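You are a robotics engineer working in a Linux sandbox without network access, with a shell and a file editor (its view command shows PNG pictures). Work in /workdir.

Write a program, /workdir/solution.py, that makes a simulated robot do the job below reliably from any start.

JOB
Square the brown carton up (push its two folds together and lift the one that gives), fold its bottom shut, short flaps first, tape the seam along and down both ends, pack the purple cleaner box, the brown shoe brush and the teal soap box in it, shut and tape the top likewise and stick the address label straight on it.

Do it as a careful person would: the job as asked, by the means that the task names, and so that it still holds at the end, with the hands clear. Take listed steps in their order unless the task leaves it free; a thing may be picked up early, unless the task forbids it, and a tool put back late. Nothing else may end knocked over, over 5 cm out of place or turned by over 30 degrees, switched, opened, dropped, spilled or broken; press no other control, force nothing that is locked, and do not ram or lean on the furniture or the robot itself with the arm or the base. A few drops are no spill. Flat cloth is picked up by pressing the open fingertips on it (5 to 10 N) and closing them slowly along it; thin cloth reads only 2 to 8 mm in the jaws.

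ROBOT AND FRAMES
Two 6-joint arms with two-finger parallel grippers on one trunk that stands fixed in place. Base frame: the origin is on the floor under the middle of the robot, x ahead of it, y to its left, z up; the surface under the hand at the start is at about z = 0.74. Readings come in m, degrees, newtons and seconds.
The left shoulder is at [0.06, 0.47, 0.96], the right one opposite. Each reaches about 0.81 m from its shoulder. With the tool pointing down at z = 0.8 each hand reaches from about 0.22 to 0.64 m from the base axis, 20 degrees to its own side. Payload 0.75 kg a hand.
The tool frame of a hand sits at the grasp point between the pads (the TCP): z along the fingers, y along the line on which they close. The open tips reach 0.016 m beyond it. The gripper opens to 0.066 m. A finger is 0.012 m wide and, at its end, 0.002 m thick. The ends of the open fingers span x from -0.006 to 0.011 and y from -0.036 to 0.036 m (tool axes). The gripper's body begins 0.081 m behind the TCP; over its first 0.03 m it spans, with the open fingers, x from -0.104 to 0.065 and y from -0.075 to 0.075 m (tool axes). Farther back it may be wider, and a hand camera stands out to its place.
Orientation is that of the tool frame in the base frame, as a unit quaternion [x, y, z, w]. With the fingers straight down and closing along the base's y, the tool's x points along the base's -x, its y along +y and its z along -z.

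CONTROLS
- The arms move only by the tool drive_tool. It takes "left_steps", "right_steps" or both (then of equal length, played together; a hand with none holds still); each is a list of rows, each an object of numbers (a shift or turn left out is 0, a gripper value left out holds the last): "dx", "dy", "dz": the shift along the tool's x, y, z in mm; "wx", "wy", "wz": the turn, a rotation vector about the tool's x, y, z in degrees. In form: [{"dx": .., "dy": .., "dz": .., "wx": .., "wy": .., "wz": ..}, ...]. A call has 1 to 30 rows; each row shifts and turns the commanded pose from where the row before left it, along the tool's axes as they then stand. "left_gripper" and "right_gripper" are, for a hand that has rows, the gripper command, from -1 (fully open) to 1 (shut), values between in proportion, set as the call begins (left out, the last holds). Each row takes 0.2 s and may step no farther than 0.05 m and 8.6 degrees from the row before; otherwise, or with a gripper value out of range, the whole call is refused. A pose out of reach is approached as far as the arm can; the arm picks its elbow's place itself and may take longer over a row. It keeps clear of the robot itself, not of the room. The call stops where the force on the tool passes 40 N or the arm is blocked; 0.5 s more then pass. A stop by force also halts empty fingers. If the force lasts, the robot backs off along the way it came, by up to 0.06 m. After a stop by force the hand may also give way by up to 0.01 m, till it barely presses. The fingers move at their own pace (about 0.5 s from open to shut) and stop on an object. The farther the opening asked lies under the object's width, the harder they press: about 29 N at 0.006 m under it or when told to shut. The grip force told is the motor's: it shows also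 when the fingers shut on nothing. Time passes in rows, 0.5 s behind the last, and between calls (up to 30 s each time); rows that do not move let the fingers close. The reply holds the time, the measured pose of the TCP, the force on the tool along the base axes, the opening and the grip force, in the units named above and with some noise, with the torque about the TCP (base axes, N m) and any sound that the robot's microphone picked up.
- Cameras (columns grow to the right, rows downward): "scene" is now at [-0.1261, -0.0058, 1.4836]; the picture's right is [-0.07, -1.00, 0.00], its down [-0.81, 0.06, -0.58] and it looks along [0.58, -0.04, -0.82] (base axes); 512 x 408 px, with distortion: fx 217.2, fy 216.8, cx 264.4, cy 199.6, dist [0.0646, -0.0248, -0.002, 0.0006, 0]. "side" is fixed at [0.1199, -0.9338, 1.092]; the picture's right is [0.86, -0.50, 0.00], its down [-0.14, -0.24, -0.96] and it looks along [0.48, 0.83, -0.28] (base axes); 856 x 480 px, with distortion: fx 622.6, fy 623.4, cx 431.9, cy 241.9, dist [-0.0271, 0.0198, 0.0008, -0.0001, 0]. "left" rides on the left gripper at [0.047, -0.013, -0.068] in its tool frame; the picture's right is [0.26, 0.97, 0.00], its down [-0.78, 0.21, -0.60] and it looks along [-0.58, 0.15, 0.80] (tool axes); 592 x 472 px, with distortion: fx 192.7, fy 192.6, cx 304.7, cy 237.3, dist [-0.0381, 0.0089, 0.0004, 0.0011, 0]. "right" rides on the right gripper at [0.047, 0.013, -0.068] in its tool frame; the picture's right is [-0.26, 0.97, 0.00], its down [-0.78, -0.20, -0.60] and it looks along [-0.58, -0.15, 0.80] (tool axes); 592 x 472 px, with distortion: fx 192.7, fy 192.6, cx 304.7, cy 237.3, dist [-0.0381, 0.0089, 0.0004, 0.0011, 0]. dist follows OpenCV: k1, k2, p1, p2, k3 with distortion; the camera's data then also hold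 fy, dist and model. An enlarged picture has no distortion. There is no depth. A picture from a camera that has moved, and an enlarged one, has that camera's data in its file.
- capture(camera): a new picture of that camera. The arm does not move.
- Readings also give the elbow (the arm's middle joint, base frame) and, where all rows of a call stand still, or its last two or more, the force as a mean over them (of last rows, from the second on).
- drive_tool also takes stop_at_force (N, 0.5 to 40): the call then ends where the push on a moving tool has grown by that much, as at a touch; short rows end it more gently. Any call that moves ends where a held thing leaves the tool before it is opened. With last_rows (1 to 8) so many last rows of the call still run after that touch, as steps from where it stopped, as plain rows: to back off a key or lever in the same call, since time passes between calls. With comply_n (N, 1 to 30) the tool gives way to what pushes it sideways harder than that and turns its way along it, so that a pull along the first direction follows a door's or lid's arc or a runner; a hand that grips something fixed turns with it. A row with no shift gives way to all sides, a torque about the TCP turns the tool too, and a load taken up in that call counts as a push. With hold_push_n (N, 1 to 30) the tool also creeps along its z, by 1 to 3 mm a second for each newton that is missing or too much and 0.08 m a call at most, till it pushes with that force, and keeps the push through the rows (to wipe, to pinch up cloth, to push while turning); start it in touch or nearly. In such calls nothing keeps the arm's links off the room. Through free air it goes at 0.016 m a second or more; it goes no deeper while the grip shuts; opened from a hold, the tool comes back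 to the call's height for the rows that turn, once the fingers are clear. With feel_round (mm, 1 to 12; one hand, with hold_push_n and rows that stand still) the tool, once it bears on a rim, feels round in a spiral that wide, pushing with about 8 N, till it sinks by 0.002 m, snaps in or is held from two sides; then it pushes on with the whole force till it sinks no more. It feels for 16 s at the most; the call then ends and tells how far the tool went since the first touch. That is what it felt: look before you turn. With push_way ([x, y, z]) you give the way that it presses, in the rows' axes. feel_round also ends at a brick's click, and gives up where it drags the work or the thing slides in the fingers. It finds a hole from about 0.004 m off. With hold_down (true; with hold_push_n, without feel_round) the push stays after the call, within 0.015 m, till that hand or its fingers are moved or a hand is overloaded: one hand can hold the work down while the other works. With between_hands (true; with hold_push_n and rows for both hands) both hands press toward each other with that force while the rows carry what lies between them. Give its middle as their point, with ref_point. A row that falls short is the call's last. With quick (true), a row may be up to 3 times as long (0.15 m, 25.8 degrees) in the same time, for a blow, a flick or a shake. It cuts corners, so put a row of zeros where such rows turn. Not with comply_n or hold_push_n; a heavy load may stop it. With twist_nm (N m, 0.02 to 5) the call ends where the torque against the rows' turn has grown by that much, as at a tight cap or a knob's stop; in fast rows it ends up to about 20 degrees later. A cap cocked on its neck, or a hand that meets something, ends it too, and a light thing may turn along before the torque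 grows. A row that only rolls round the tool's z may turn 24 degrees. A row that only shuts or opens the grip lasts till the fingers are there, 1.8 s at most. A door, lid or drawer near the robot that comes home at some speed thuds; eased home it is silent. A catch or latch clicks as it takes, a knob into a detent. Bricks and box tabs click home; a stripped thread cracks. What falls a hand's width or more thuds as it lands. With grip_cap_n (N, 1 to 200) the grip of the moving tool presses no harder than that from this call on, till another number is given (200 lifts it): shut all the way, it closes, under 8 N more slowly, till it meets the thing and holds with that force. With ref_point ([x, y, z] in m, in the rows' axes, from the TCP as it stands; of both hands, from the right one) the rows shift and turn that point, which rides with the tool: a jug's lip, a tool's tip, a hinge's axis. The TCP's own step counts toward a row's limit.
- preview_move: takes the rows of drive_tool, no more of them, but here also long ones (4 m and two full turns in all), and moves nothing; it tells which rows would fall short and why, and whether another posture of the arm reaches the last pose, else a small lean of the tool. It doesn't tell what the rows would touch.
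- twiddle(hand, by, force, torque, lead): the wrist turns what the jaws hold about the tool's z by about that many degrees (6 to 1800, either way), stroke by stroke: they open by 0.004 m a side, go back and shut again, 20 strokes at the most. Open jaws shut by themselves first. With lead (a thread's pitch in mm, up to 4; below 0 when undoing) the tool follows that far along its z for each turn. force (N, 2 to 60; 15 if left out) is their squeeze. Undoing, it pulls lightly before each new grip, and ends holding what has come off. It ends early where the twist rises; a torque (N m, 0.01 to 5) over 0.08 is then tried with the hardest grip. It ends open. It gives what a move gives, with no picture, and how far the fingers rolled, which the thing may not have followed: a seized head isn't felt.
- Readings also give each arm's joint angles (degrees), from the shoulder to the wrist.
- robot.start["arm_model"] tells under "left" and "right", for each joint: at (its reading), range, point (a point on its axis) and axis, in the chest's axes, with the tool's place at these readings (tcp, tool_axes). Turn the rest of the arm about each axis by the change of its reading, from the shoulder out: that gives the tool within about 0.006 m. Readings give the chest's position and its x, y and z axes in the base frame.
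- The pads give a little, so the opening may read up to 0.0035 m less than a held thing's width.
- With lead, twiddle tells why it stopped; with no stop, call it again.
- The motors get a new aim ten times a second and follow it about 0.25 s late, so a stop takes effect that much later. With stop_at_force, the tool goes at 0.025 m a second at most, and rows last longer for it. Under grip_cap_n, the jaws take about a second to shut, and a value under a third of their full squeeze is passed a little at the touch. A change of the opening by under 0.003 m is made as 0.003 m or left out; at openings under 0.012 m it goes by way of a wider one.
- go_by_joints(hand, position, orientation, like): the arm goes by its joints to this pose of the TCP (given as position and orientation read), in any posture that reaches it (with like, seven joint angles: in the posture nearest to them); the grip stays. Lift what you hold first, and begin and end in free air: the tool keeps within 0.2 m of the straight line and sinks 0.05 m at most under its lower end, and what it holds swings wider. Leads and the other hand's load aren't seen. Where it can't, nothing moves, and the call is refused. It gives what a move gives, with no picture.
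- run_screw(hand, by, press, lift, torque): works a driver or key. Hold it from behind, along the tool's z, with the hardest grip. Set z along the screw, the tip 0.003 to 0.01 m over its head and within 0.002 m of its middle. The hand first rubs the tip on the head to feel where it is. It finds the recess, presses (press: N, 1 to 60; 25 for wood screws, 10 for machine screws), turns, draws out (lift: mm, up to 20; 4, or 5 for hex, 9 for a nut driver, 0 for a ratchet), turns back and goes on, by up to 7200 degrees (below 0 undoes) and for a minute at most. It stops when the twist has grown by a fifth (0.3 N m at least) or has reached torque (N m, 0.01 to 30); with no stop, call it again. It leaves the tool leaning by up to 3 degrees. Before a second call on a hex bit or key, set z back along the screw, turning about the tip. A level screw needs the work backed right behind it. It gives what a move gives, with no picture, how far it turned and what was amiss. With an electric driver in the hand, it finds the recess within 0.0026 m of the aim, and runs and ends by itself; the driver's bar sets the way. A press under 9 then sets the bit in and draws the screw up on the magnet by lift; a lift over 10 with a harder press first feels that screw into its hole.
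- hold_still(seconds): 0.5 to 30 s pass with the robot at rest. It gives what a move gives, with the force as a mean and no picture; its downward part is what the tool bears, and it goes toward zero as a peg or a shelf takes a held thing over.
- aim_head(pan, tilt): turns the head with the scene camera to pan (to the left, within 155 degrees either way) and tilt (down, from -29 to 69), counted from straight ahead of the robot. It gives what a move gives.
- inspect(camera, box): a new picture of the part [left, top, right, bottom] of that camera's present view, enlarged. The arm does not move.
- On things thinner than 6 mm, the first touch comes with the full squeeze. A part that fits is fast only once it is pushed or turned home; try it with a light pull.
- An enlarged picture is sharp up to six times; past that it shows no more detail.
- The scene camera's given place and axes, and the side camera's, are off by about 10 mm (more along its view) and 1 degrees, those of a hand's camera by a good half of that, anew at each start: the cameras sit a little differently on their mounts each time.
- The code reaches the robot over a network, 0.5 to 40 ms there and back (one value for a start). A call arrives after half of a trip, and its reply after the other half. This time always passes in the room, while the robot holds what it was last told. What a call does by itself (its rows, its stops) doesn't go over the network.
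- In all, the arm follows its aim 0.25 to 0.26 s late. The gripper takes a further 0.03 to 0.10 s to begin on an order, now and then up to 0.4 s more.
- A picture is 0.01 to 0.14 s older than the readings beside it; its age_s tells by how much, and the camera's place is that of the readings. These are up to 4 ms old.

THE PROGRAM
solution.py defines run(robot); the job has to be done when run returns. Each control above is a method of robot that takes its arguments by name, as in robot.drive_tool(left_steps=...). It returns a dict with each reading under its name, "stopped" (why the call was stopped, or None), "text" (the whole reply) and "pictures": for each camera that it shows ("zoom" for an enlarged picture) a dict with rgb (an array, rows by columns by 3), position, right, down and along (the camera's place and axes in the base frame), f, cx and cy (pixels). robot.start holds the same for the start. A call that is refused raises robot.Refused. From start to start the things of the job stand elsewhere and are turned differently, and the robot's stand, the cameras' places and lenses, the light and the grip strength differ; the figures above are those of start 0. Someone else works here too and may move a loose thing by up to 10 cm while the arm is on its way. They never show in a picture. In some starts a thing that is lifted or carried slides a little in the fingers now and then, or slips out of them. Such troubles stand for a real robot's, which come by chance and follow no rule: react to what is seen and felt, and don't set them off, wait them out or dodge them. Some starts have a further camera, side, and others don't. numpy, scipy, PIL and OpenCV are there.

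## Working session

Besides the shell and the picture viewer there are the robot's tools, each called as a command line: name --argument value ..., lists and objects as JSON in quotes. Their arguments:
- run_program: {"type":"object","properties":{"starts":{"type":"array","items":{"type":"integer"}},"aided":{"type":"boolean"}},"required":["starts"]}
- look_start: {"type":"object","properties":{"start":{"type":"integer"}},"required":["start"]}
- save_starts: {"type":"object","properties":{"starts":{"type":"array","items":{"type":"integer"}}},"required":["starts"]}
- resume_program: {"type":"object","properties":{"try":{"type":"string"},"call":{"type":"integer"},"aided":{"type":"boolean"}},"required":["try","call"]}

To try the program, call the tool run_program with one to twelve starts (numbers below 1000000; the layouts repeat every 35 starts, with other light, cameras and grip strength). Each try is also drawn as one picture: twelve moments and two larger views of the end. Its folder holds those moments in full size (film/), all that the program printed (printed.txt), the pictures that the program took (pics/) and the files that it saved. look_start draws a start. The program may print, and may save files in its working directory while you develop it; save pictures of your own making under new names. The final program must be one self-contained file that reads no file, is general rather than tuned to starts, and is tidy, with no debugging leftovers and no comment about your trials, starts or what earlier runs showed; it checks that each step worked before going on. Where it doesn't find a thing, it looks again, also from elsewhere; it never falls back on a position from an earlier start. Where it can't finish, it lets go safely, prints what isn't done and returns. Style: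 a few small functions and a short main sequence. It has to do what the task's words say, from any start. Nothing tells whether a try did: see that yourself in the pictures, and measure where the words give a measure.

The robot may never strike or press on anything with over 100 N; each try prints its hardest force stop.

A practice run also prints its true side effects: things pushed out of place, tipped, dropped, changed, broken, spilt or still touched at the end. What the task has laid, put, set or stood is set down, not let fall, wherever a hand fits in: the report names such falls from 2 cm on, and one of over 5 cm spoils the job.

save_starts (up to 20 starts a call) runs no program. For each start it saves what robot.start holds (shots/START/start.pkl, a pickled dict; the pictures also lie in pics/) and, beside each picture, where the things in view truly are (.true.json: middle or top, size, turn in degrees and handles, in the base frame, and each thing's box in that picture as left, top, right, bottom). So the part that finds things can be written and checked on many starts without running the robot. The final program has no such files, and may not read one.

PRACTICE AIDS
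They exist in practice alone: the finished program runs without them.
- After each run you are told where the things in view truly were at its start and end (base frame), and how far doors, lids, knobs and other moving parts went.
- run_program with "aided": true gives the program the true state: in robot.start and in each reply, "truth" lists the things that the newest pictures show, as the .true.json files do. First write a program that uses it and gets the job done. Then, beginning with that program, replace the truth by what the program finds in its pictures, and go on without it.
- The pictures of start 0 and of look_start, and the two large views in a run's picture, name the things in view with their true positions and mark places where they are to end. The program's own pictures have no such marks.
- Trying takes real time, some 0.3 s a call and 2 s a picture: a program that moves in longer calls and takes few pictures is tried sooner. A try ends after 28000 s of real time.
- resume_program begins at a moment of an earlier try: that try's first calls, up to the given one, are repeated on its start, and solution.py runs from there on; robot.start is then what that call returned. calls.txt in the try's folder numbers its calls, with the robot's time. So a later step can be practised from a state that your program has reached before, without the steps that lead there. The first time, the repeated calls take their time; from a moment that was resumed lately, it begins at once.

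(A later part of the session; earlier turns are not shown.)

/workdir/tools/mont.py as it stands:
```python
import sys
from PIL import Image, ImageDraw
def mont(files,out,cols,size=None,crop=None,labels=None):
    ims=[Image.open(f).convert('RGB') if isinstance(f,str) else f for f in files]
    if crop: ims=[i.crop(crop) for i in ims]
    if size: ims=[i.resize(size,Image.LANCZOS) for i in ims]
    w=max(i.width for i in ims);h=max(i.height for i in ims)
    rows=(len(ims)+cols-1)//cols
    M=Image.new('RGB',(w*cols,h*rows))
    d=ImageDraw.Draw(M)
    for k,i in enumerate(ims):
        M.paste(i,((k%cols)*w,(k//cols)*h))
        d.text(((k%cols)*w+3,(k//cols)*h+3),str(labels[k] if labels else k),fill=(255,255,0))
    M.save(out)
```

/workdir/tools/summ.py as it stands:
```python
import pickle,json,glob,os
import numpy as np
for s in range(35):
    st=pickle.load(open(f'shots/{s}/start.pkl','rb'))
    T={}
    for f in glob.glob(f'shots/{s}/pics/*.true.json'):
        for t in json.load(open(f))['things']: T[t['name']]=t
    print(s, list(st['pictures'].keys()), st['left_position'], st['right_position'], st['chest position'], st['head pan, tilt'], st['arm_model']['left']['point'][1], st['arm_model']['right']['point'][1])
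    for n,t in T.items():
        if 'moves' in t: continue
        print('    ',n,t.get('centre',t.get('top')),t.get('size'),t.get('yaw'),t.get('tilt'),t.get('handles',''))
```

```bash
cd /workdir; ls -R runs/003_start0 | head -60; cut -c1-700 runs/003_start0/printed.txt | grep -v joint | grep -v elbow | grep -v chest| head -120; cat runs/003_start0/calls.txt | cut -c1-200
```

```text
runs/003_start0:
calls.txt
film
film.png
pics
printed.txt
solution.py

runs/003_start0/film:
00_0s.png
01_0s.png
02_0s.png
03_3s.png
04_3s.png
05_3s.png
06_3s.png
07_3s.png
08_3s.png
09_3s.png
10_3s.png
11_3s.png

runs/003_start0/pics:
000_left.json
000_left.png
000_right.json
000_right.png
000_scene.json
000_scene.png
000_side.json
000_side.png
001_zoom.json
001_zoom.png
002_zoom.json
002_zoom.png
003_zoom.json
003_zoom.png
004_zoom.json
004_zoom.png
005_zoom.json
005_zoom.png
006_zoom.json
006_zoom.png
007_zoom.json
007_zoom.png
008_zoom.json
008_zoom.png
009_zoom.json
009_zoom.png
010_zoom.json
010_zoom.png
011_zoom.json
011_zoom.png
016_scene.json
016_scene.png
['Refused', 'start']
['zoom'] {'position': array([ 0.1199, -0.9338,  1.092 ]), 'right': array([ 0.8636, -0.5042,  0.    ]), 'down': array([-0.1398, -0.2394, -0.9608]), 'along': array([ 0.4845,  0.8297, -0.2772]), 'f': 1057.7, 'cx': 113.0, 'cy': 226.1, 'age_s': 0.12, 'rgb': (479, 856, 3)} 0.9355885982513428
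['zoom'] {'position': array([ 0.1199, -0.9338,  1.092 ]), 'right': array([ 0.8636, -0.5042,  0.    ]), 'down': array([-0.1398, -0.2394, -0.9608]), 'along': array([ 0.4845,  0.8297, -0.2772]), 'f': 2475.6, 'cx': -243.2, 'cy': 466.7, 'age_s': 0.073, 'rgb': (479, 856, 3)} 1.5562303066253662
['zoom'] {'position': array([ 0.1199, -0.9338,  1.092 ]), 'right': array([ 0.8636, -0.5042,  0.    ]), 'down': array([-0.1398, -0.2394, -0.9608]), 'along': array([ 0.4845,  0.8297, -0.2772]), 'f': 2465.6, 'cx': -800.4, 'cy': 447.0, 'age_s': 0.093, 'rgb': (479, 856, 3)} 2.0969345569610596
['zoom'] {'position': array([ 0.1199, -0.9338,  1.092 ]), 'right': array([ 0.8636, -0.5042,  0.    ]), 'down': array([-0.1398, -0.2394, -0.9608]), 'along': array([ 0.4845,  0.8297, -0.2772]), 'f': 1917.4, 'cx': -76.4, 'cy': 83.3, 'age_s': 0.113, 'rgb': (479, 856, 3)} 2.696981191635132
['zoom'] {'position': array([ 0.1199, -0.9338,  1.092 ]), 'right': array([ 0.8636, -0.5042,  0.    ]), 'down': array([-0.1398, -0.2394, -0.9608]), 'along': array([ 0.4845,  0.8297, -0.2772]), 'f': 2030.1, 'cx': -222.2, 'cy': -310.6, 'age_s': 0.066, 'rgb': (479, 856, 3)} 3.396014928817749
['zoom'] {'position': array([ 0.1199, -0.9338,  1.092 ]), 'right': array([ 0.8636, -0.5042,  0.    ]), 'down': array([-0.1398, -0.2394, -0.9608]), 'along': array([ 0.4845,  0.8297, -0.2772]), 'f': 3141.3, 'cx': 513.3, 'cy': 236.6, 'age_s': 0.076, 'rgb': (479, 856, 3)} 4.034294366836548
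['zoom'] {'position': array([ 0.1199, -0.9338,  1.092 ]), 'right': array([ 0.8636, -0.5042,  0.    ]), 'down': array([-0.1398, -0.2394, -0.9608]), 'along': array([ 0.4845,  0.8297, -0.2772]), 'f': 1517.2, 'cx': 346.6, 'cy': -12.4, 'age_s': 0.096, 'rgb': (479, 856, 3)} 4.757889986038208
['zoom'] {'position': array([ 0.1199, -0.9338,  1.092 ]), 'right': array([ 0.8636, -0.5042,  0.    ]), 'down': array([-0.1398, -0.2394, -0.9608]), 'along': array([ 0.4845,  0.8297, -0.2772]), 'f': 2704.5, 'cx': 1155.3, 'cy': 30.4, 'age_s': 0.116, 'rgb': (479, 856, 3)} 5.5790228843688965
['zoom'] {'position': array([ 0.1199, -0.9338,  1.092 ]), 'right': array([ 0.8636, -0.5042,  0.    ]), 'down': array([-0.1398, -0.2394, -0.9608]), 'along': array([ 0.4845,  0.8297, -0.2772]), 'f': 1978.6, 'cx': 449.8, 'cy': 707.4, 'age_s': 0.069, 'rgb': (479, 856, 3)} 6.273648500442505
['zoom'] {'position': array([-0.1261, -0.0058,  1.4836]), 'right': array([-0.0709, -0.9975,  0.    ]), 'down': array([-0.8149,  0.0579, -0.5767]), 'along': array([ 0.5753, -0.0409, -0.8169]), 'f': 1200.1, 'cx': -421.0, 'cy': 352.1, 'age_s': 0.044, 'rgb': (410, 512, 3)} 6.7599937915802
['zoom'] {'position': array([ 0.3785, -0.3282,  1.0826]), 'right': array([ 0.2543,  0.9671, -0.0058]), 'down': array([ 0.7815, -0.202 ,  0.5903]), 'along': array([ 0.5697, -0.1547, -0.8072]), 'f': 632.9, 'cx': 772.4, 'cy': 383.8, 'age_s': 0.046, 'rgb': (476, 592, 3)} 7.3287060260772705
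3.28 times; it has an f, cx and cy of its own
time_s: 0.9
left_position: [0.3512, 0.0428, 0.9774]
left_orientation: [0.001, 1.0, 0.009, -0.004]
left_contact_force: [-7.4, 11.4, -6.4]
left_ft_torque: [-0.29, -0.07, -0.02]
left_gripper_width: 0.0661
left_gripper_force: 0.1
right_position: [0.4252, -0.3408, 1.014]
right_orientation: [-0.001, 1.0, -0.001, -0.004]
right_contact_force: [-0.9, -0.3, -0.4]
right_ft_torque: [-0.03, 0.0, 0.0]
right_gripper_width: 0.0661
right_gripper_force: 0.0
head pan, tilt: [-4.1, 54.8]
time_s: 1.9
left_position: [0.3514, 0.0427, 0.9783]
left_orientation: [0.001, 1.0, 0.008, -0.004]
left_contact_force: [-8.6, 10.9, -5.4]
left_mean force: [-8.14, 11.81, -5.88]
left_ft_torque: [-0.26, -0.08, 0.0]
left_gripper_width: 0.0661
left_gripper_force: 0.2
right_position: [0.4252, -0.3409, 1.0141]
right_orientation: [-0.001, 1.0, -0.001, -0.004]
right_contact_force: [-0.7, -0.1, 0.1]
right_mean force: [-1.23, 0.05, -0.53]
right_ft_torque: [-0.05, -0.01, 0.0]
right_gripper_width: 0.0661
right_gripper_force: 0.0
head pan, tilt: [-4.1, 54.8]
left hand would fall short: row 1, 2 (row 1: the arm is stretched; short by 0.011 m and 0.0 degrees; no clear posture reaches the last pose from here)
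dict_keys(['stopped', 'text', 'left hand would fall short', 'truth', 'pictures']) 8.68070912361145
time_s: 3.1
left_position: [0.3516, 0.0426, 0.9785]
left_orientation: [0.001, 1.0, 0.008, -0.004]
left_contact_force: [-6.2, 9.5, -5.0]
left_ft_torque: [-0.32, -0.11, 0.01]
left_gripper_width: 0.0661
left_gripper_force: 0.1
right_position: [0.4253, -0.3409, 1.0141]
right_orientation: [-0.001, 1.0, -0.001, -0.004]
right_contact_force: [-0.7, 1.0, 0.0]
right_ft_torque: [-0.06, 0.02, -0.03]
right_gripper_width: 0.0661
right_gripper_force: 0.0
head pan, tilt: [-20.0, 49.9]
taken
dict_keys(['stopped', 'text', 'taken', 'truth', 'pictures']) ['scene'] 10.483126163482666
[{'name': 'brown carton', 'centre': [0.517, -0.204, 0.742], 'size': [0.22, 0.091, 0.004], 'yaw': -77.0, 'tilt': 0, 'foot_top_z': [0.74, 0.743]}, {'name': 'purple cleaner box', 'centre': [0.281, -0.059, 0.761], 'size': [0.135, 0.042, 0.042], 'yaw': -85.0, 'tilt': 0, 'foot_top_z': [0.74, 0.782]}, {'name': 'brown carton inside', 'top': [0.478, -0.213, 0.818], 'size': [0.208, 0.138], 'yaw': -77.0}, {'name': 'brown shoe brush', 'centre': [0.365, 0.099, 0.756], 'size': [0.104, 0.04, 0.033], 'yaw': -15.0, 'tilt': 0, 'foot_top_z': [0.74, 0.773]}, {'name': 'teal soap box', 'centre': [0.4, -0.028, 0.754], 'size': [0.07, 0.045, 0.028], 'yaw': -51.0, 'tilt': 0, 'foot_top_z': [0.74, 0.768]}, {'name': 'ad
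1 0.0 s inspect
2 0.1 s inspect
3 0.1 s inspect
4 0.1 s inspect
5 0.1 s inspect
6 0.1 s inspect
7 0.1 s inspect
8 0.2 s inspect
9 0.2 s inspect
10 0.2 s inspect
11 0.2 s inspect
12 0.9 s drive_tool
13 1.9 s hold_still
14 2.0 s preview_move
15 3.1 s aim_head
16 3.2 s capture
```

View /workdir/runs/003_start0/pics/001_zoom.png

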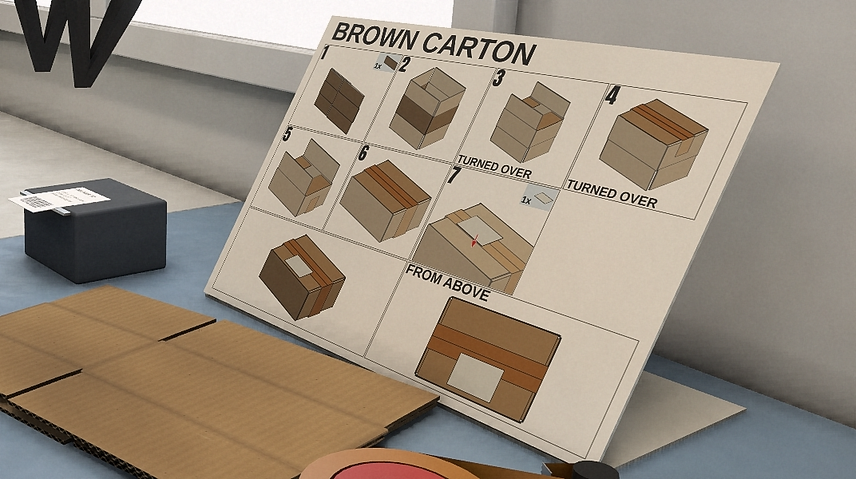

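```bash
cd /workdir; python3 -c "
import sys; sys.path.insert(0,'tools')
from mont import mont
mont([f'runs/003_start0/pics/{k:03d}_zoom.png' for k in (2,3,4,5,6,9)],'view/m1.png',2)
"; grep -n dict_keys runs/003_start0/printed.txt | cut -c1-600
```

```text
35:dict_keys(['stopped', 'text', 'time_s', 'left_position', 'left_orientation', 'left_contact_force', 'left_ft_torque', 'left_gripper_width', 'left_gripper_force', 'left_joint angles', 'left_elbow', 'right_position', 'right_orientation', 'right_contact_force', 'right_ft_torque', 'right_gripper_width', 'right_gripper_force', 'right_joint angles', 'right_elbow', "left joints allow a turn about the tool's z of", 'chest position', 'chest axes', 'head pan, tilt', 'truth', 'pictures']) [] 7.803580284118652
58:dict_keys(['stopped', 'text', 'time_s', 'left_position', 'left_orientation', 'left_contact_force', 'left_mean force', 'left_ft_torque', 'left_gripper_width', 'left_gripper_force', 'left_joint angles', 'left_elbow', 'right_position', 'right_orientation', 'right_contact_force', 'right_mean force', 'right_ft_torque', 'right_gripper_width', 'right_gripper_force', 'right_joint angles', 'right_elbow', 'chest position', 'chest axes', 'head pan, tilt', 'truth', 'pictures']) 8.493117094039917
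60:dict_keys(['stopped', 'text', 'left hand would fall short', 'truth', 'pictures']) 8.68070912361145
81:dict_keys(['stopped', 'text', 'time_s', 'left_position', 'left_orientation', 'left_contact_force', 'left_ft_torque', 'left_gripper_width', 'left_gripper_force', 'left_joint angles', 'left_elbow', 'right_position', 'right_orientation', 'right_contact_force', 'right_ft_torque', 'right_gripper_width', 'right_gripper_force', 'right_joint angles', 'right_elbow', 'chest position', 'chest axes', 'head pan, tilt', 'truth', 'pictures']) [] 9.402511835098267
83:dict_keys(['stopped', 'text', 'taken', 'truth', 'pictures']) ['scene'] 10.483126163482666
```

View /workdir/view/m1.png

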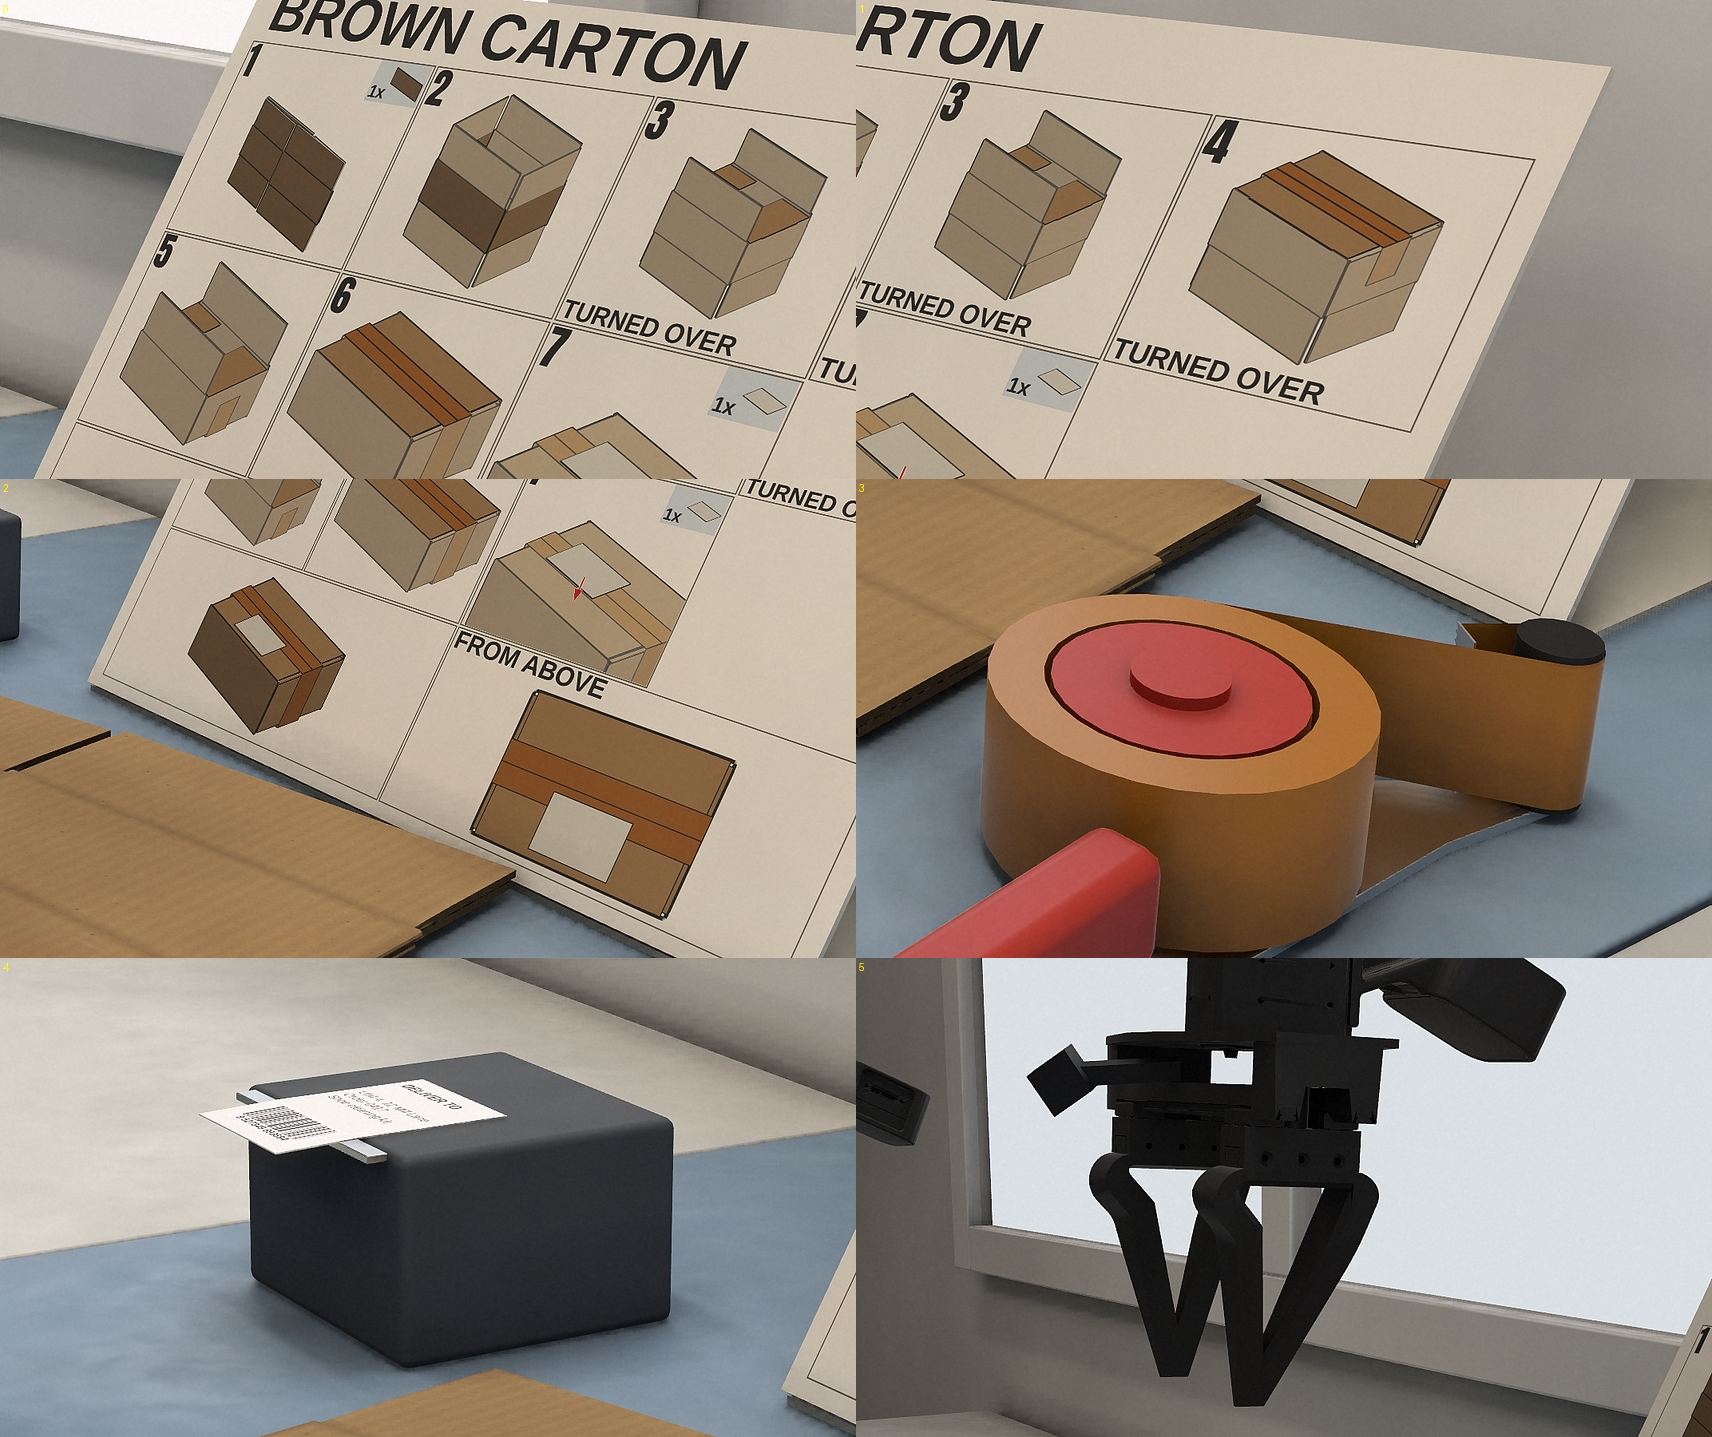

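```bash
cd /workdir; pip list 2>/dev/null | head -30
cat > lib0.py <<'E'
import numpy as np, math
from scipy.spatial.transform import Rotation as Rot
def rv(v): return Rot.from_rotvec(np.radians(v)).as_matrix()
def Rz(a): return rv([0,0,a])
def Ry(a): return rv([0,a,0])
def Rx(a): return rv([a,0,0])
DOWN=np.diag([-1.,1,-1])
def pose(r,h): return np.array(r[h+'_position']), Rot.from_quat(r[h+'_orientation']).as_matrix()
def rows(p,R,p2,R2,n=None,mm=40,deg=8):
    w=Rot.from_matrix(R.T@R2).as_rotvec(degrees=True)
    if n is None: n=max(1,math.ceil(np.linalg.norm(p2-p)*1000/mm),math.ceil(np.linalg.norm(w)/deg))
    out=[]
    for i in range(n):
        Ri=R@rv(w*i/n); d=Ri.T@(p2-p)/n*1000
        out.append(dict(zip(('dx','dy','dz','wx','wy','wz'),map(float,[*d,*(w/n)]))))
    return out
E
cat > solution.py <<'E'
import time, sys
sys.path.insert(0,'/workdir')
from lib0 import *
def run(robot):
    r=robot.start; h='right'
    def show(r,tag,pc=None,Rc=None):
        p,R=pose(r,h)
        print(tag,r['time_s'],p,'' if pc is None else (np.round((p-pc)*1000,1),np.round(Rot.from_matrix(R@Rc.T).as_rotvec(degrees=True),1)),r[h+'_contact_force'],r['stopped'],round(time.time()-t0,1))
    t0=time.time()
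    pc,Rc=pose(r,h)
    for i in range(6):
        r=robot.drive_tool(right_steps=[{'dx':-2}]); pc=pc+Rc@[-.002,0,0]; show(r,'small',pc,Rc)
    for i in range(3):
        r=robot.drive_tool(right_steps=[{}]); show(r,'zero',pc,Rc)
    for p2,R2 in [([.40,-.58,.95],DOWN),([.47,-.58,.90],Ry(20)@DOWN),([.54,-.56,.86],Ry(25)@DOWN),([.45,-.45,.90],Rz(-60)@DOWN),([.42,-.3,.95],DOWN),([.42,-.15,.9],DOWN),([.3,-.1,.9],Rz(40)@DOWN),([.35,-.3,.9],Rx(45)@DOWN)]:
        p2=np.array(p2)
        r=robot.drive_tool(right_steps=rows(pc,Rc,p2,R2)); pc,Rc=p2,R2; show(r,'move',pc,Rc)
        r=robot.hold_still(seconds=0.5); show(r,'hold',pc,Rc)
        robot.capture(camera='right')
    print(r['text'])
E
```

```text
(no output)
```

run_program --starts '[0]'

```text
start 0: the program ran to its end; ended at 28 s after 33 calls; force stops 0; side effects: none; picture: runs/004_start0/film.png
truly, at the start (base frame, m): brown carton middle [0.517, -0.204, 0.742], turned -77.0 degrees; purple cleaner box middle [0.281, -0.059, 0.761], turned -85.0 degrees; brown carton inside top [0.478, -0.213, 0.818], turned -77.0 degrees; brown shoe brush middle [0.365, 0.099, 0.756], turned -15.0 degrees; teal soap box middle [0.4, -0.028, 0.754], turned -51.0 degrees; address label middle [0.6, 0.016, 0.815], turned -89.0 degrees; brown carton back bottom flap middle [0.469, -0.369, 0.751], turned to 0.0 degrees (shut 90.0, open 0.0); brown carton right bottom flap middle [0.481, -0.403, 0.744], turned to -0.0 degrees (shut 90.0, open 0.0); brown carton back wall middle [0.551, -0.35, 0.751], turned to 178.0 degrees (shut 90.0, open 0.0); brown carton front bottom flap middle [0.435, -0.223, 0.742], turned to 0.0 degrees (shut 90.0, open 0.0); brown carton right wall middle [0.559, -0.385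, 0.744], turned to 2.0 degrees (shut 90.0, open 0.0); brown carton left bottom flap middle [0.431, -0.188, 0.748], turned to 0.0 degrees (shut 90.0, open 0.0); brown carton left wall middle [0.509, -0.17, 0.748], turned to 2.0 degrees (shut 90.0, open 0.0); brown carton back top flap middle [0.632, -0.331, 0.751], turned to 0.0 degrees (shut 90.0, open 0.0); brown carton right top flap middle [0.636, -0.366, 0.744], turned to -0.0 degrees (shut 90.0, open 0.0); red tape gun middle [0.474, -0.584, 0.769], turned 11.0 degrees
truly, at the end (base frame, m): brown carton middle [0.517, -0.204, 0.742], turned -77.0 degrees; purple cleaner box middle [0.281, -0.059, 0.761], turned -85.0 degrees; brown carton inside top [0.478, -0.213, 0.818], turned -77.0 degrees; brown shoe brush middle [0.365, 0.099, 0.756], turned -15.0 degrees; teal soap box middle [0.4, -0.028, 0.754], turned -51.0 degrees; address label middle [0.6, 0.016, 0.815], turned -89.0 degrees; brown carton front bottom flap middle [0.435, -0.223, 0.742], turned to 0.0 degrees (shut 90.0, open 0.0); brown carton back bottom flap middle [0.469, -0.369, 0.751], turned to 0.0 degrees (shut 90.0, open 0.0); brown carton left bottom flap middle [0.431, -0.188, 0.748], turned to 0.0 degrees (shut 90.0, open 0.0); brown carton right bottom flap middle [0.481, -0.403, 0.744], turned to -0.0 degrees (shut 90.0, open 0.0); brown carton back wall middle [0.551, -0.35, 0.751], turned to 178.0 degrees (shut 90.0, open 0.0); brown carton left wall middle [0.509, -0.17, 0.748], turned to 2.0 degrees (shut 90.0, open 0.0); brown carton right wall middle [0.559, -0.385, 0.744], turned to 2.0 degrees (shut 90.0, open 0.0); brown carton front top flap middle [0.598, -0.185, 0.742], turned to 0.0 degrees (shut 90.0, open 0.0);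 brown carton left top flap middle [0.587, -0.152, 0.748], turned to 0.0 degrees (shut 90.0, open 0.0); brown carton back top flap middle [0.632, -0.331, 0.751], turned to 0.0 degrees (shut 90.0, open 0.0)
truly, parts that move: brown carton back bottom flap turns from 90 (shut) to 0 (open) degrees: 0 at the start, 0 to 0 on the way, 0 at the end; brown carton right bottom flap turns from 90 (shut) to 0 (open) degrees: -0 at the start, -0 to -0 on the way, -0 at the end; brown carton back wall turns from 90 (shut) to 0 (open) degrees: 178 at the start, 178 to 178 on the way, 178 at the end; brown carton front bottom flap turns from 90 (shut) to 0 (open) degrees: 0 at the start, 0 to 0 on the way, 0 at the end; brown carton right wall turns from 90 (shut) to 0 (open) degrees: 2 at the start, 2 to 2 on the way, 2 at the end; brown carton left bottom flap turns from 90 (shut) to 0 (open) degrees: 0 at the start, 0 to 0 on the way, 0 at the end; brown carton left wall turns from 90 (shut) to 0 (open) degrees: 2 at the start, 2 to 2 on the way, 2 at the end; brown carton back top flap turns from 90 (shut) to 0 (open) degrees: 0 at the start, 0 to 0 on the way, 0 at the end
.4683 -0.5785  0.9013] (array([-1.7,  1.5,  1.3]), array([ 0.6, -0.4,  0.2])) [-15.0, 3.0, -1.1] None 8.7
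hold 11.6 [ 0.4691 -0.5788  0.9009] (array([-0.9,  1.2,  0.9]), array([ 0.5, -0.2,  0.3])) [-16.0, 2.4, -1.1] None 9.6
move 12.7 [ 0.5396 -0.5606  0.8609] (array([-0.4, -0.6,  0.9]), array([ 0.5, -0. ,  0.2])) [-22.5, 3.3, -2.1] None 11.1
hold 13.7 [ 0.5404 -0.5605  0.8611] (array([ 0.4, -0.5,  1.1]), array([ 0.5, -0. ,  0.1])) [-25.2, 4.1, -0.3] None 11.8
move 16.1 [ 0.4511 -0.4509  0.8934] (array([ 1.1, -0.9, -6.6]), array([0.5, 1.1, 0.3])) [13.5, 0.3, -1.0] None 14.6
hold 17.1 [ 0.4506 -0.4506  0.8928] (array([ 0.6, -0.6, -7.2]), array([0.5, 1.1, 0.1])) [12.9, 0.2, -0.1] None 15.6
move 19.2 [ 0.4188 -0.3024  0.943 ] (array([-1.2, -2.4, -7. ]), array([-0.6,  0.9, -0.6])) [-5.0, -2.6, -5.8] None 18.5
hold 20.2 [ 0.4188 -0.3016  0.9439] (array([-1.2, -1.6, -6.1]), array([-0.6,  0.8, -0.5])) [-5.3, -2.5, -5.2] None 19.0
move 21.6 [ 0.4158 -0.1557  0.9002] (array([-4.2, -5.7,  0.2]), array([-0.3, -0.1, -0.1])) [-11.8, -10.6, -2.1] None 20.5
hold 22.6 [ 0.4163 -0.1547  0.8999] (array([-3.7, -4.7, -0.1]), array([-0.3, -0.1, -0.1])) [-11.3, -10.8, -1.7] None 21.4
move 24.1 [ 0.3019 -0.1022  0.8876] (array([  1.9,  -2.2, -12.4]), array([-1.6,  0.4, -0.5])) [9.5, 13.5, -1.4] None 23.0
hold 25.1 [ 0.3007 -0.1023  0.8874] (array([  0.7,  -2.3, -12.6]), array([-1.7,  0.4, -0.4])) [8.2, 12.2, -0.4] None 23.7
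move 27.3 [ 0.3518 -0.2981  0.9003] (array([1.8, 1.9, 0.3]), array([-0.5, -0.2,  0.4])) [8.4, 1.5, -2.3] None 26.1
hold 28.3 [ 0.352  -0.2992  0.9007] (array([2. , 0.8, 0.7]), array([-0.3, -0. ,  0.1])) [7.5, 1.8, -1.9] None 27.2
time_s: 28.3
left_position: [0.3514, 0.0423, 0.9692]
left_orientation: [0.001, 1.0, 0.007, -0.003]
left_contact_force: [-0.2, 0.8, -1.2]
left_mean force: [-1.01, 1.33, -0.42]
left_ft_torque: [-0.06, -0.02, -0.02]
left_gripper_width: 0.0661
left_gripper_force: 0.1
left_joint angles: [55.8, 35.0, 0.0, 55.5, -0.2, 90.4, 55.7]
left_elbow: [0.1841, 0.2871, 1.1721]
right_position: [0.352, -0.2992, 0.9007]
right_orientation: [-0.001, 0.925, 0.38, 0.0]
right_contact_force: [7.5, 1.8, -1.9]
right_mean force: [6.95, 2.25, -1.49]
right_ft_torque: [-0.26, -0.21, -0.17]
right_gripper_width: 0.0661
right_gripper_force: 0.1
right_joint angles: [5.9, 4.2, 0.0, 130.8, 57.1, 56.4, -32.5]
right_elbow: [0.141, -0.4621, 1.255]
chest position: [0.0, -0.0, 0.9599]
chest axes: [[1.0, 0.0, 0.0], [0.0, 1.0, 0.0], [0.0, 0.0, 1.0]]
head pan, tilt: [-4.1, 54.8]
```

View /workdir/view/m1.png

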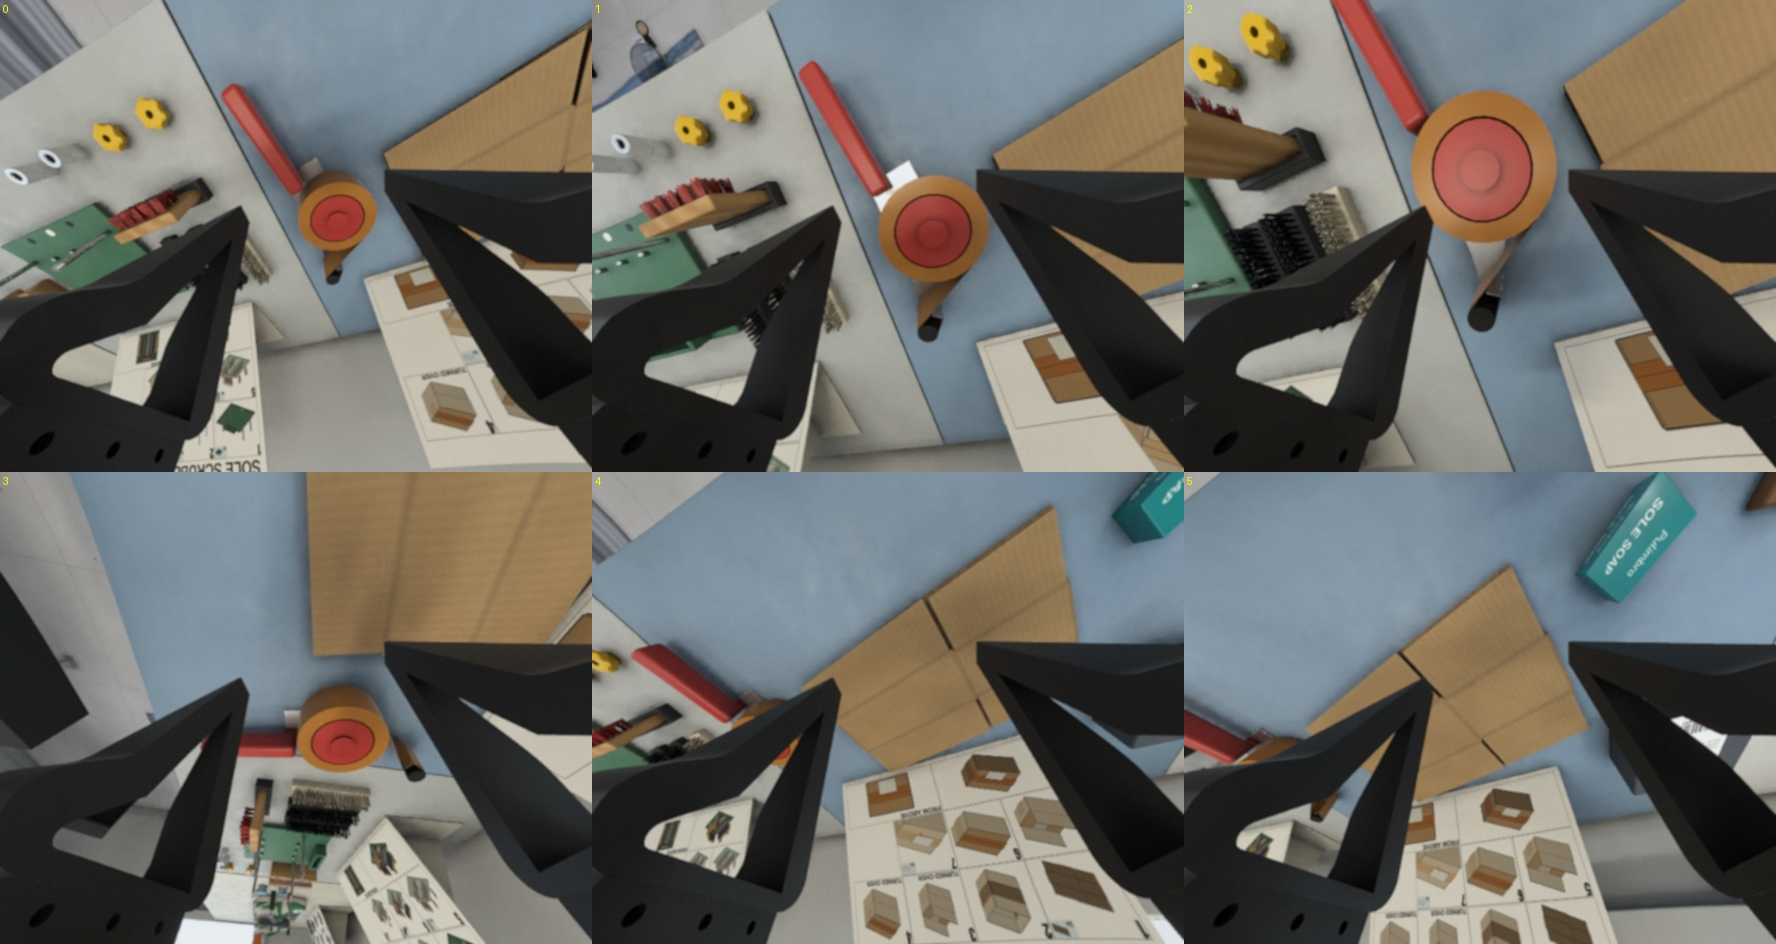

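```bash
cd /workdir; python3 -c "import mujoco; print(mujoco.__version__)"; cat > solution.py <<'E'
import time, sys
sys.path.insert(0,'/workdir')
from lib0 import *
def proj(c,P):
    d=np.array(P)-c['position']; z=d@c['along']
    return c['cx']+c['f']*(d@c['right'])/z, c['cy']+c['f']*(d@c['down'])/z
def run(robot):
    r=robot.start; h='right'
    pc,Rc=pose(r,h)
    T=[0.61,-0.565,0.77]
    for p2,R2 in [([.45,-.5,.95],DOWN),([.60,-.565,.85],Ry(30)@DOWN),([.59,-.55,.90],DOWN),([.59,-.53,.86],Rz(-90)@DOWN),([.59,-.52,.83],Rz(-60)@Ry(-10)@DOWN),([.45,-.58,.9],DOWN),([.38,-.6,.85],Rz(-90)@DOWN)]:
        p2=np.array(p2)
        r=robot.drive_tool(right_steps=rows(pc,Rc,p2,R2)); pc,Rc=p2,R2
        c=robot.capture(camera='right')['pictures']['right']
        u,v=proj(c,T)
        u=min(max(u,60),530);v=min(max(v,50),420)
        robot.inspect(camera='right',box=[int(u-60),int(v-48),int(u+60),int(v+48)])
    robot.drive_tool(right_steps=rows(pc,Rc,np.array([.3,-.3,1.05]),DOWN))
    robot.aim_head(pan=-35,tilt=40)
    c=robot.capture(camera='scene')['pictures']['scene']
    u,v=proj(c,[.49,-.58,.77])
    robot.inspect(camera='scene',box=[int(u-42),int(v-34),int(u+42),int(v+34)])
E
```

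```text
3.10.0
```

run_program --starts '[0]'

```text
start 0: the program ran to its end; ended at 19 s after 25 calls; force stops 0; side effects: none; picture: runs/005_start0/film.png
truly, at the start (base frame, m): brown carton middle [0.517, -0.204, 0.742], turned -77.0 degrees; purple cleaner box middle [0.281, -0.059, 0.761], turned -85.0 degrees; brown carton inside top [0.478, -0.213, 0.818], turned -77.0 degrees; brown shoe brush middle [0.365, 0.099, 0.756], turned -15.0 degrees; teal soap box middle [0.4, -0.028, 0.754], turned -51.0 degrees; address label middle [0.6, 0.016, 0.815], turned -89.0 degrees; brown carton back bottom flap middle [0.469, -0.369, 0.751], turned to 0.0 degrees (shut 90.0, open 0.0); brown carton right bottom flap middle [0.481, -0.403, 0.744], turned to -0.0 degrees (shut 90.0, open 0.0); brown carton back wall middle [0.551, -0.35, 0.751], turned to 178.0 degrees (shut 90.0, open 0.0); brown carton front bottom flap middle [0.435, -0.223, 0.742], turned to 0.0 degrees (shut 90.0, open 0.0); brown carton right wall middle [0.559, -0.385, 0.744], turned to 2.0 degrees (shut 90.0, open 0.0); brown carton left bottom flap middle [0.431, -0.188, 0.748], turned to 0.0 degrees (shut 90.0, open 0.0); brown carton left wall middle [0.509, -0.17, 0.748], turned to 2.0 degrees (shut 90.0, open 0.0); brown carton back top flap middle [0.632, -0.331, 0.751], turned to 0.0 degrees (shut 90.0, open 0.0); brown carton right top flap middle [0.636, -0.366, 0.744], turned to -0.0 degrees (shut 90.0, open 0.0); red tape gun middle [0.474, -0.584, 0.769], turned 11.0 degrees
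truly, at the end (base frame, m): brown carton middle [0.517, -0.204, 0.742], turned -77.0 degrees; purple cleaner box middle [0.281, -0.059, 0.761], turned -85.0 degrees; brown carton inside top [0.478, -0.213, 0.818], turned -77.0 degrees; brown shoe brush middle [0.365, 0.099, 0.756], turned -15.0 degrees; teal soap box middle [0.4, -0.028, 0.754], turned -51.0 degrees; address label middle [0.6, 0.016, 0.815], turned -89.0 degrees; brown carton left bottom flap middle [0.431, -0.188, 0.748], turned to 0.0 degrees (shut 90.0, open 0.0); brown carton left wall middle [0.509, -0.17, 0.748], turned to 2.0 degrees (shut 90.0, open 0.0); label feeder middle [0.638, 0.016, 0.777], turned -89.0 degrees; brown carton front bottom flap middle [0.435, -0.223, 0.742], turned to 0.0 degrees (shut 90.0, open 0.0); brown carton back bottom flap middle [0.469, -0.369, 0.751], turned to 0.0 degrees (shut 90.0, open 0.0); brown carton left top flap middle [0.587, -0.152, 0.748], turned to 0.0 degrees (shut 90.0, open 0.0); folded teal t-shirt middle [0.428, 0.363, 0.771], turned -89.0 degrees; brown carton right bottom flap middle [0.481, -0.403, 0.744], turned to -0.0 degrees (shut 90.0, open 0.0); brown carton front top flap middle [0.598, -0.185, 0.742], turned to 0.0 degrees (shut 90.0, open 0.0); folded teal t-shirt middle [0.431, 0.367, 0.75], turned -91.0 degrees
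truly, parts that move: brown carton back bottom flap turns from 90 (shut) to 0 (open) degrees: 0 at the start, 0 to 0 on the way, 0 at the end; brown carton right bottom flap turns from 90 (shut) to 0 (open) degrees: -0 at the start, -0 to -0 on the way, -0 at the end; brown carton back wall turns from 90 (shut) to 0 (open) degrees: 178 at the start, 178 to 178 on the way, 178 at the end; brown carton front bottom flap turns from 90 (shut) to 0 (open) degrees: 0 at the start, 0 to 0 on the way, 0 at the end; brown carton right wall turns from 90 (shut) to 0 (open) degrees: 2 at the start, 2 to 2 on the way, 2 at the end; brown carton left bottom flap turns from 90 (shut) to 0 (open) degrees: 0 at the start, 0 to 0 on the way, 0 at the end; brown carton left wall turns from 90 (shut) to 0 (open) degrees: 2 at the start, 2 to 2 on the way, 2 at the end; brown carton back top flap turns from 90 (shut) to 0 (open) degrees: 0 at the start, 0 to 0 on the way, 0 at the end
```

```bash
cd /workdir; ls runs/005_start0/pics | grep png | tr '\n' ' '; python3 -c "
import sys,glob; sys.path.insert(0,'tools')
from mont import mont
f=sorted(glob.glob('runs/005_start0/pics/*zoom.png'))
mont([f[i] for i in (1,2,3,4,5,7)],'view/m1.png',3)
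"
```

```text
000_left.png 000_right.png 000_scene.png 000_side.png 002_right.png 003_zoom.png 005_right.png 006_zoom.png 008_right.png 009_zoom.png 012_right.png 013_zoom.png 015_right.png 016_zoom.png 018_right.png 019_zoom.png 022_right.png 023_zoom.png 026_scene.png 027_zoom.png 
```

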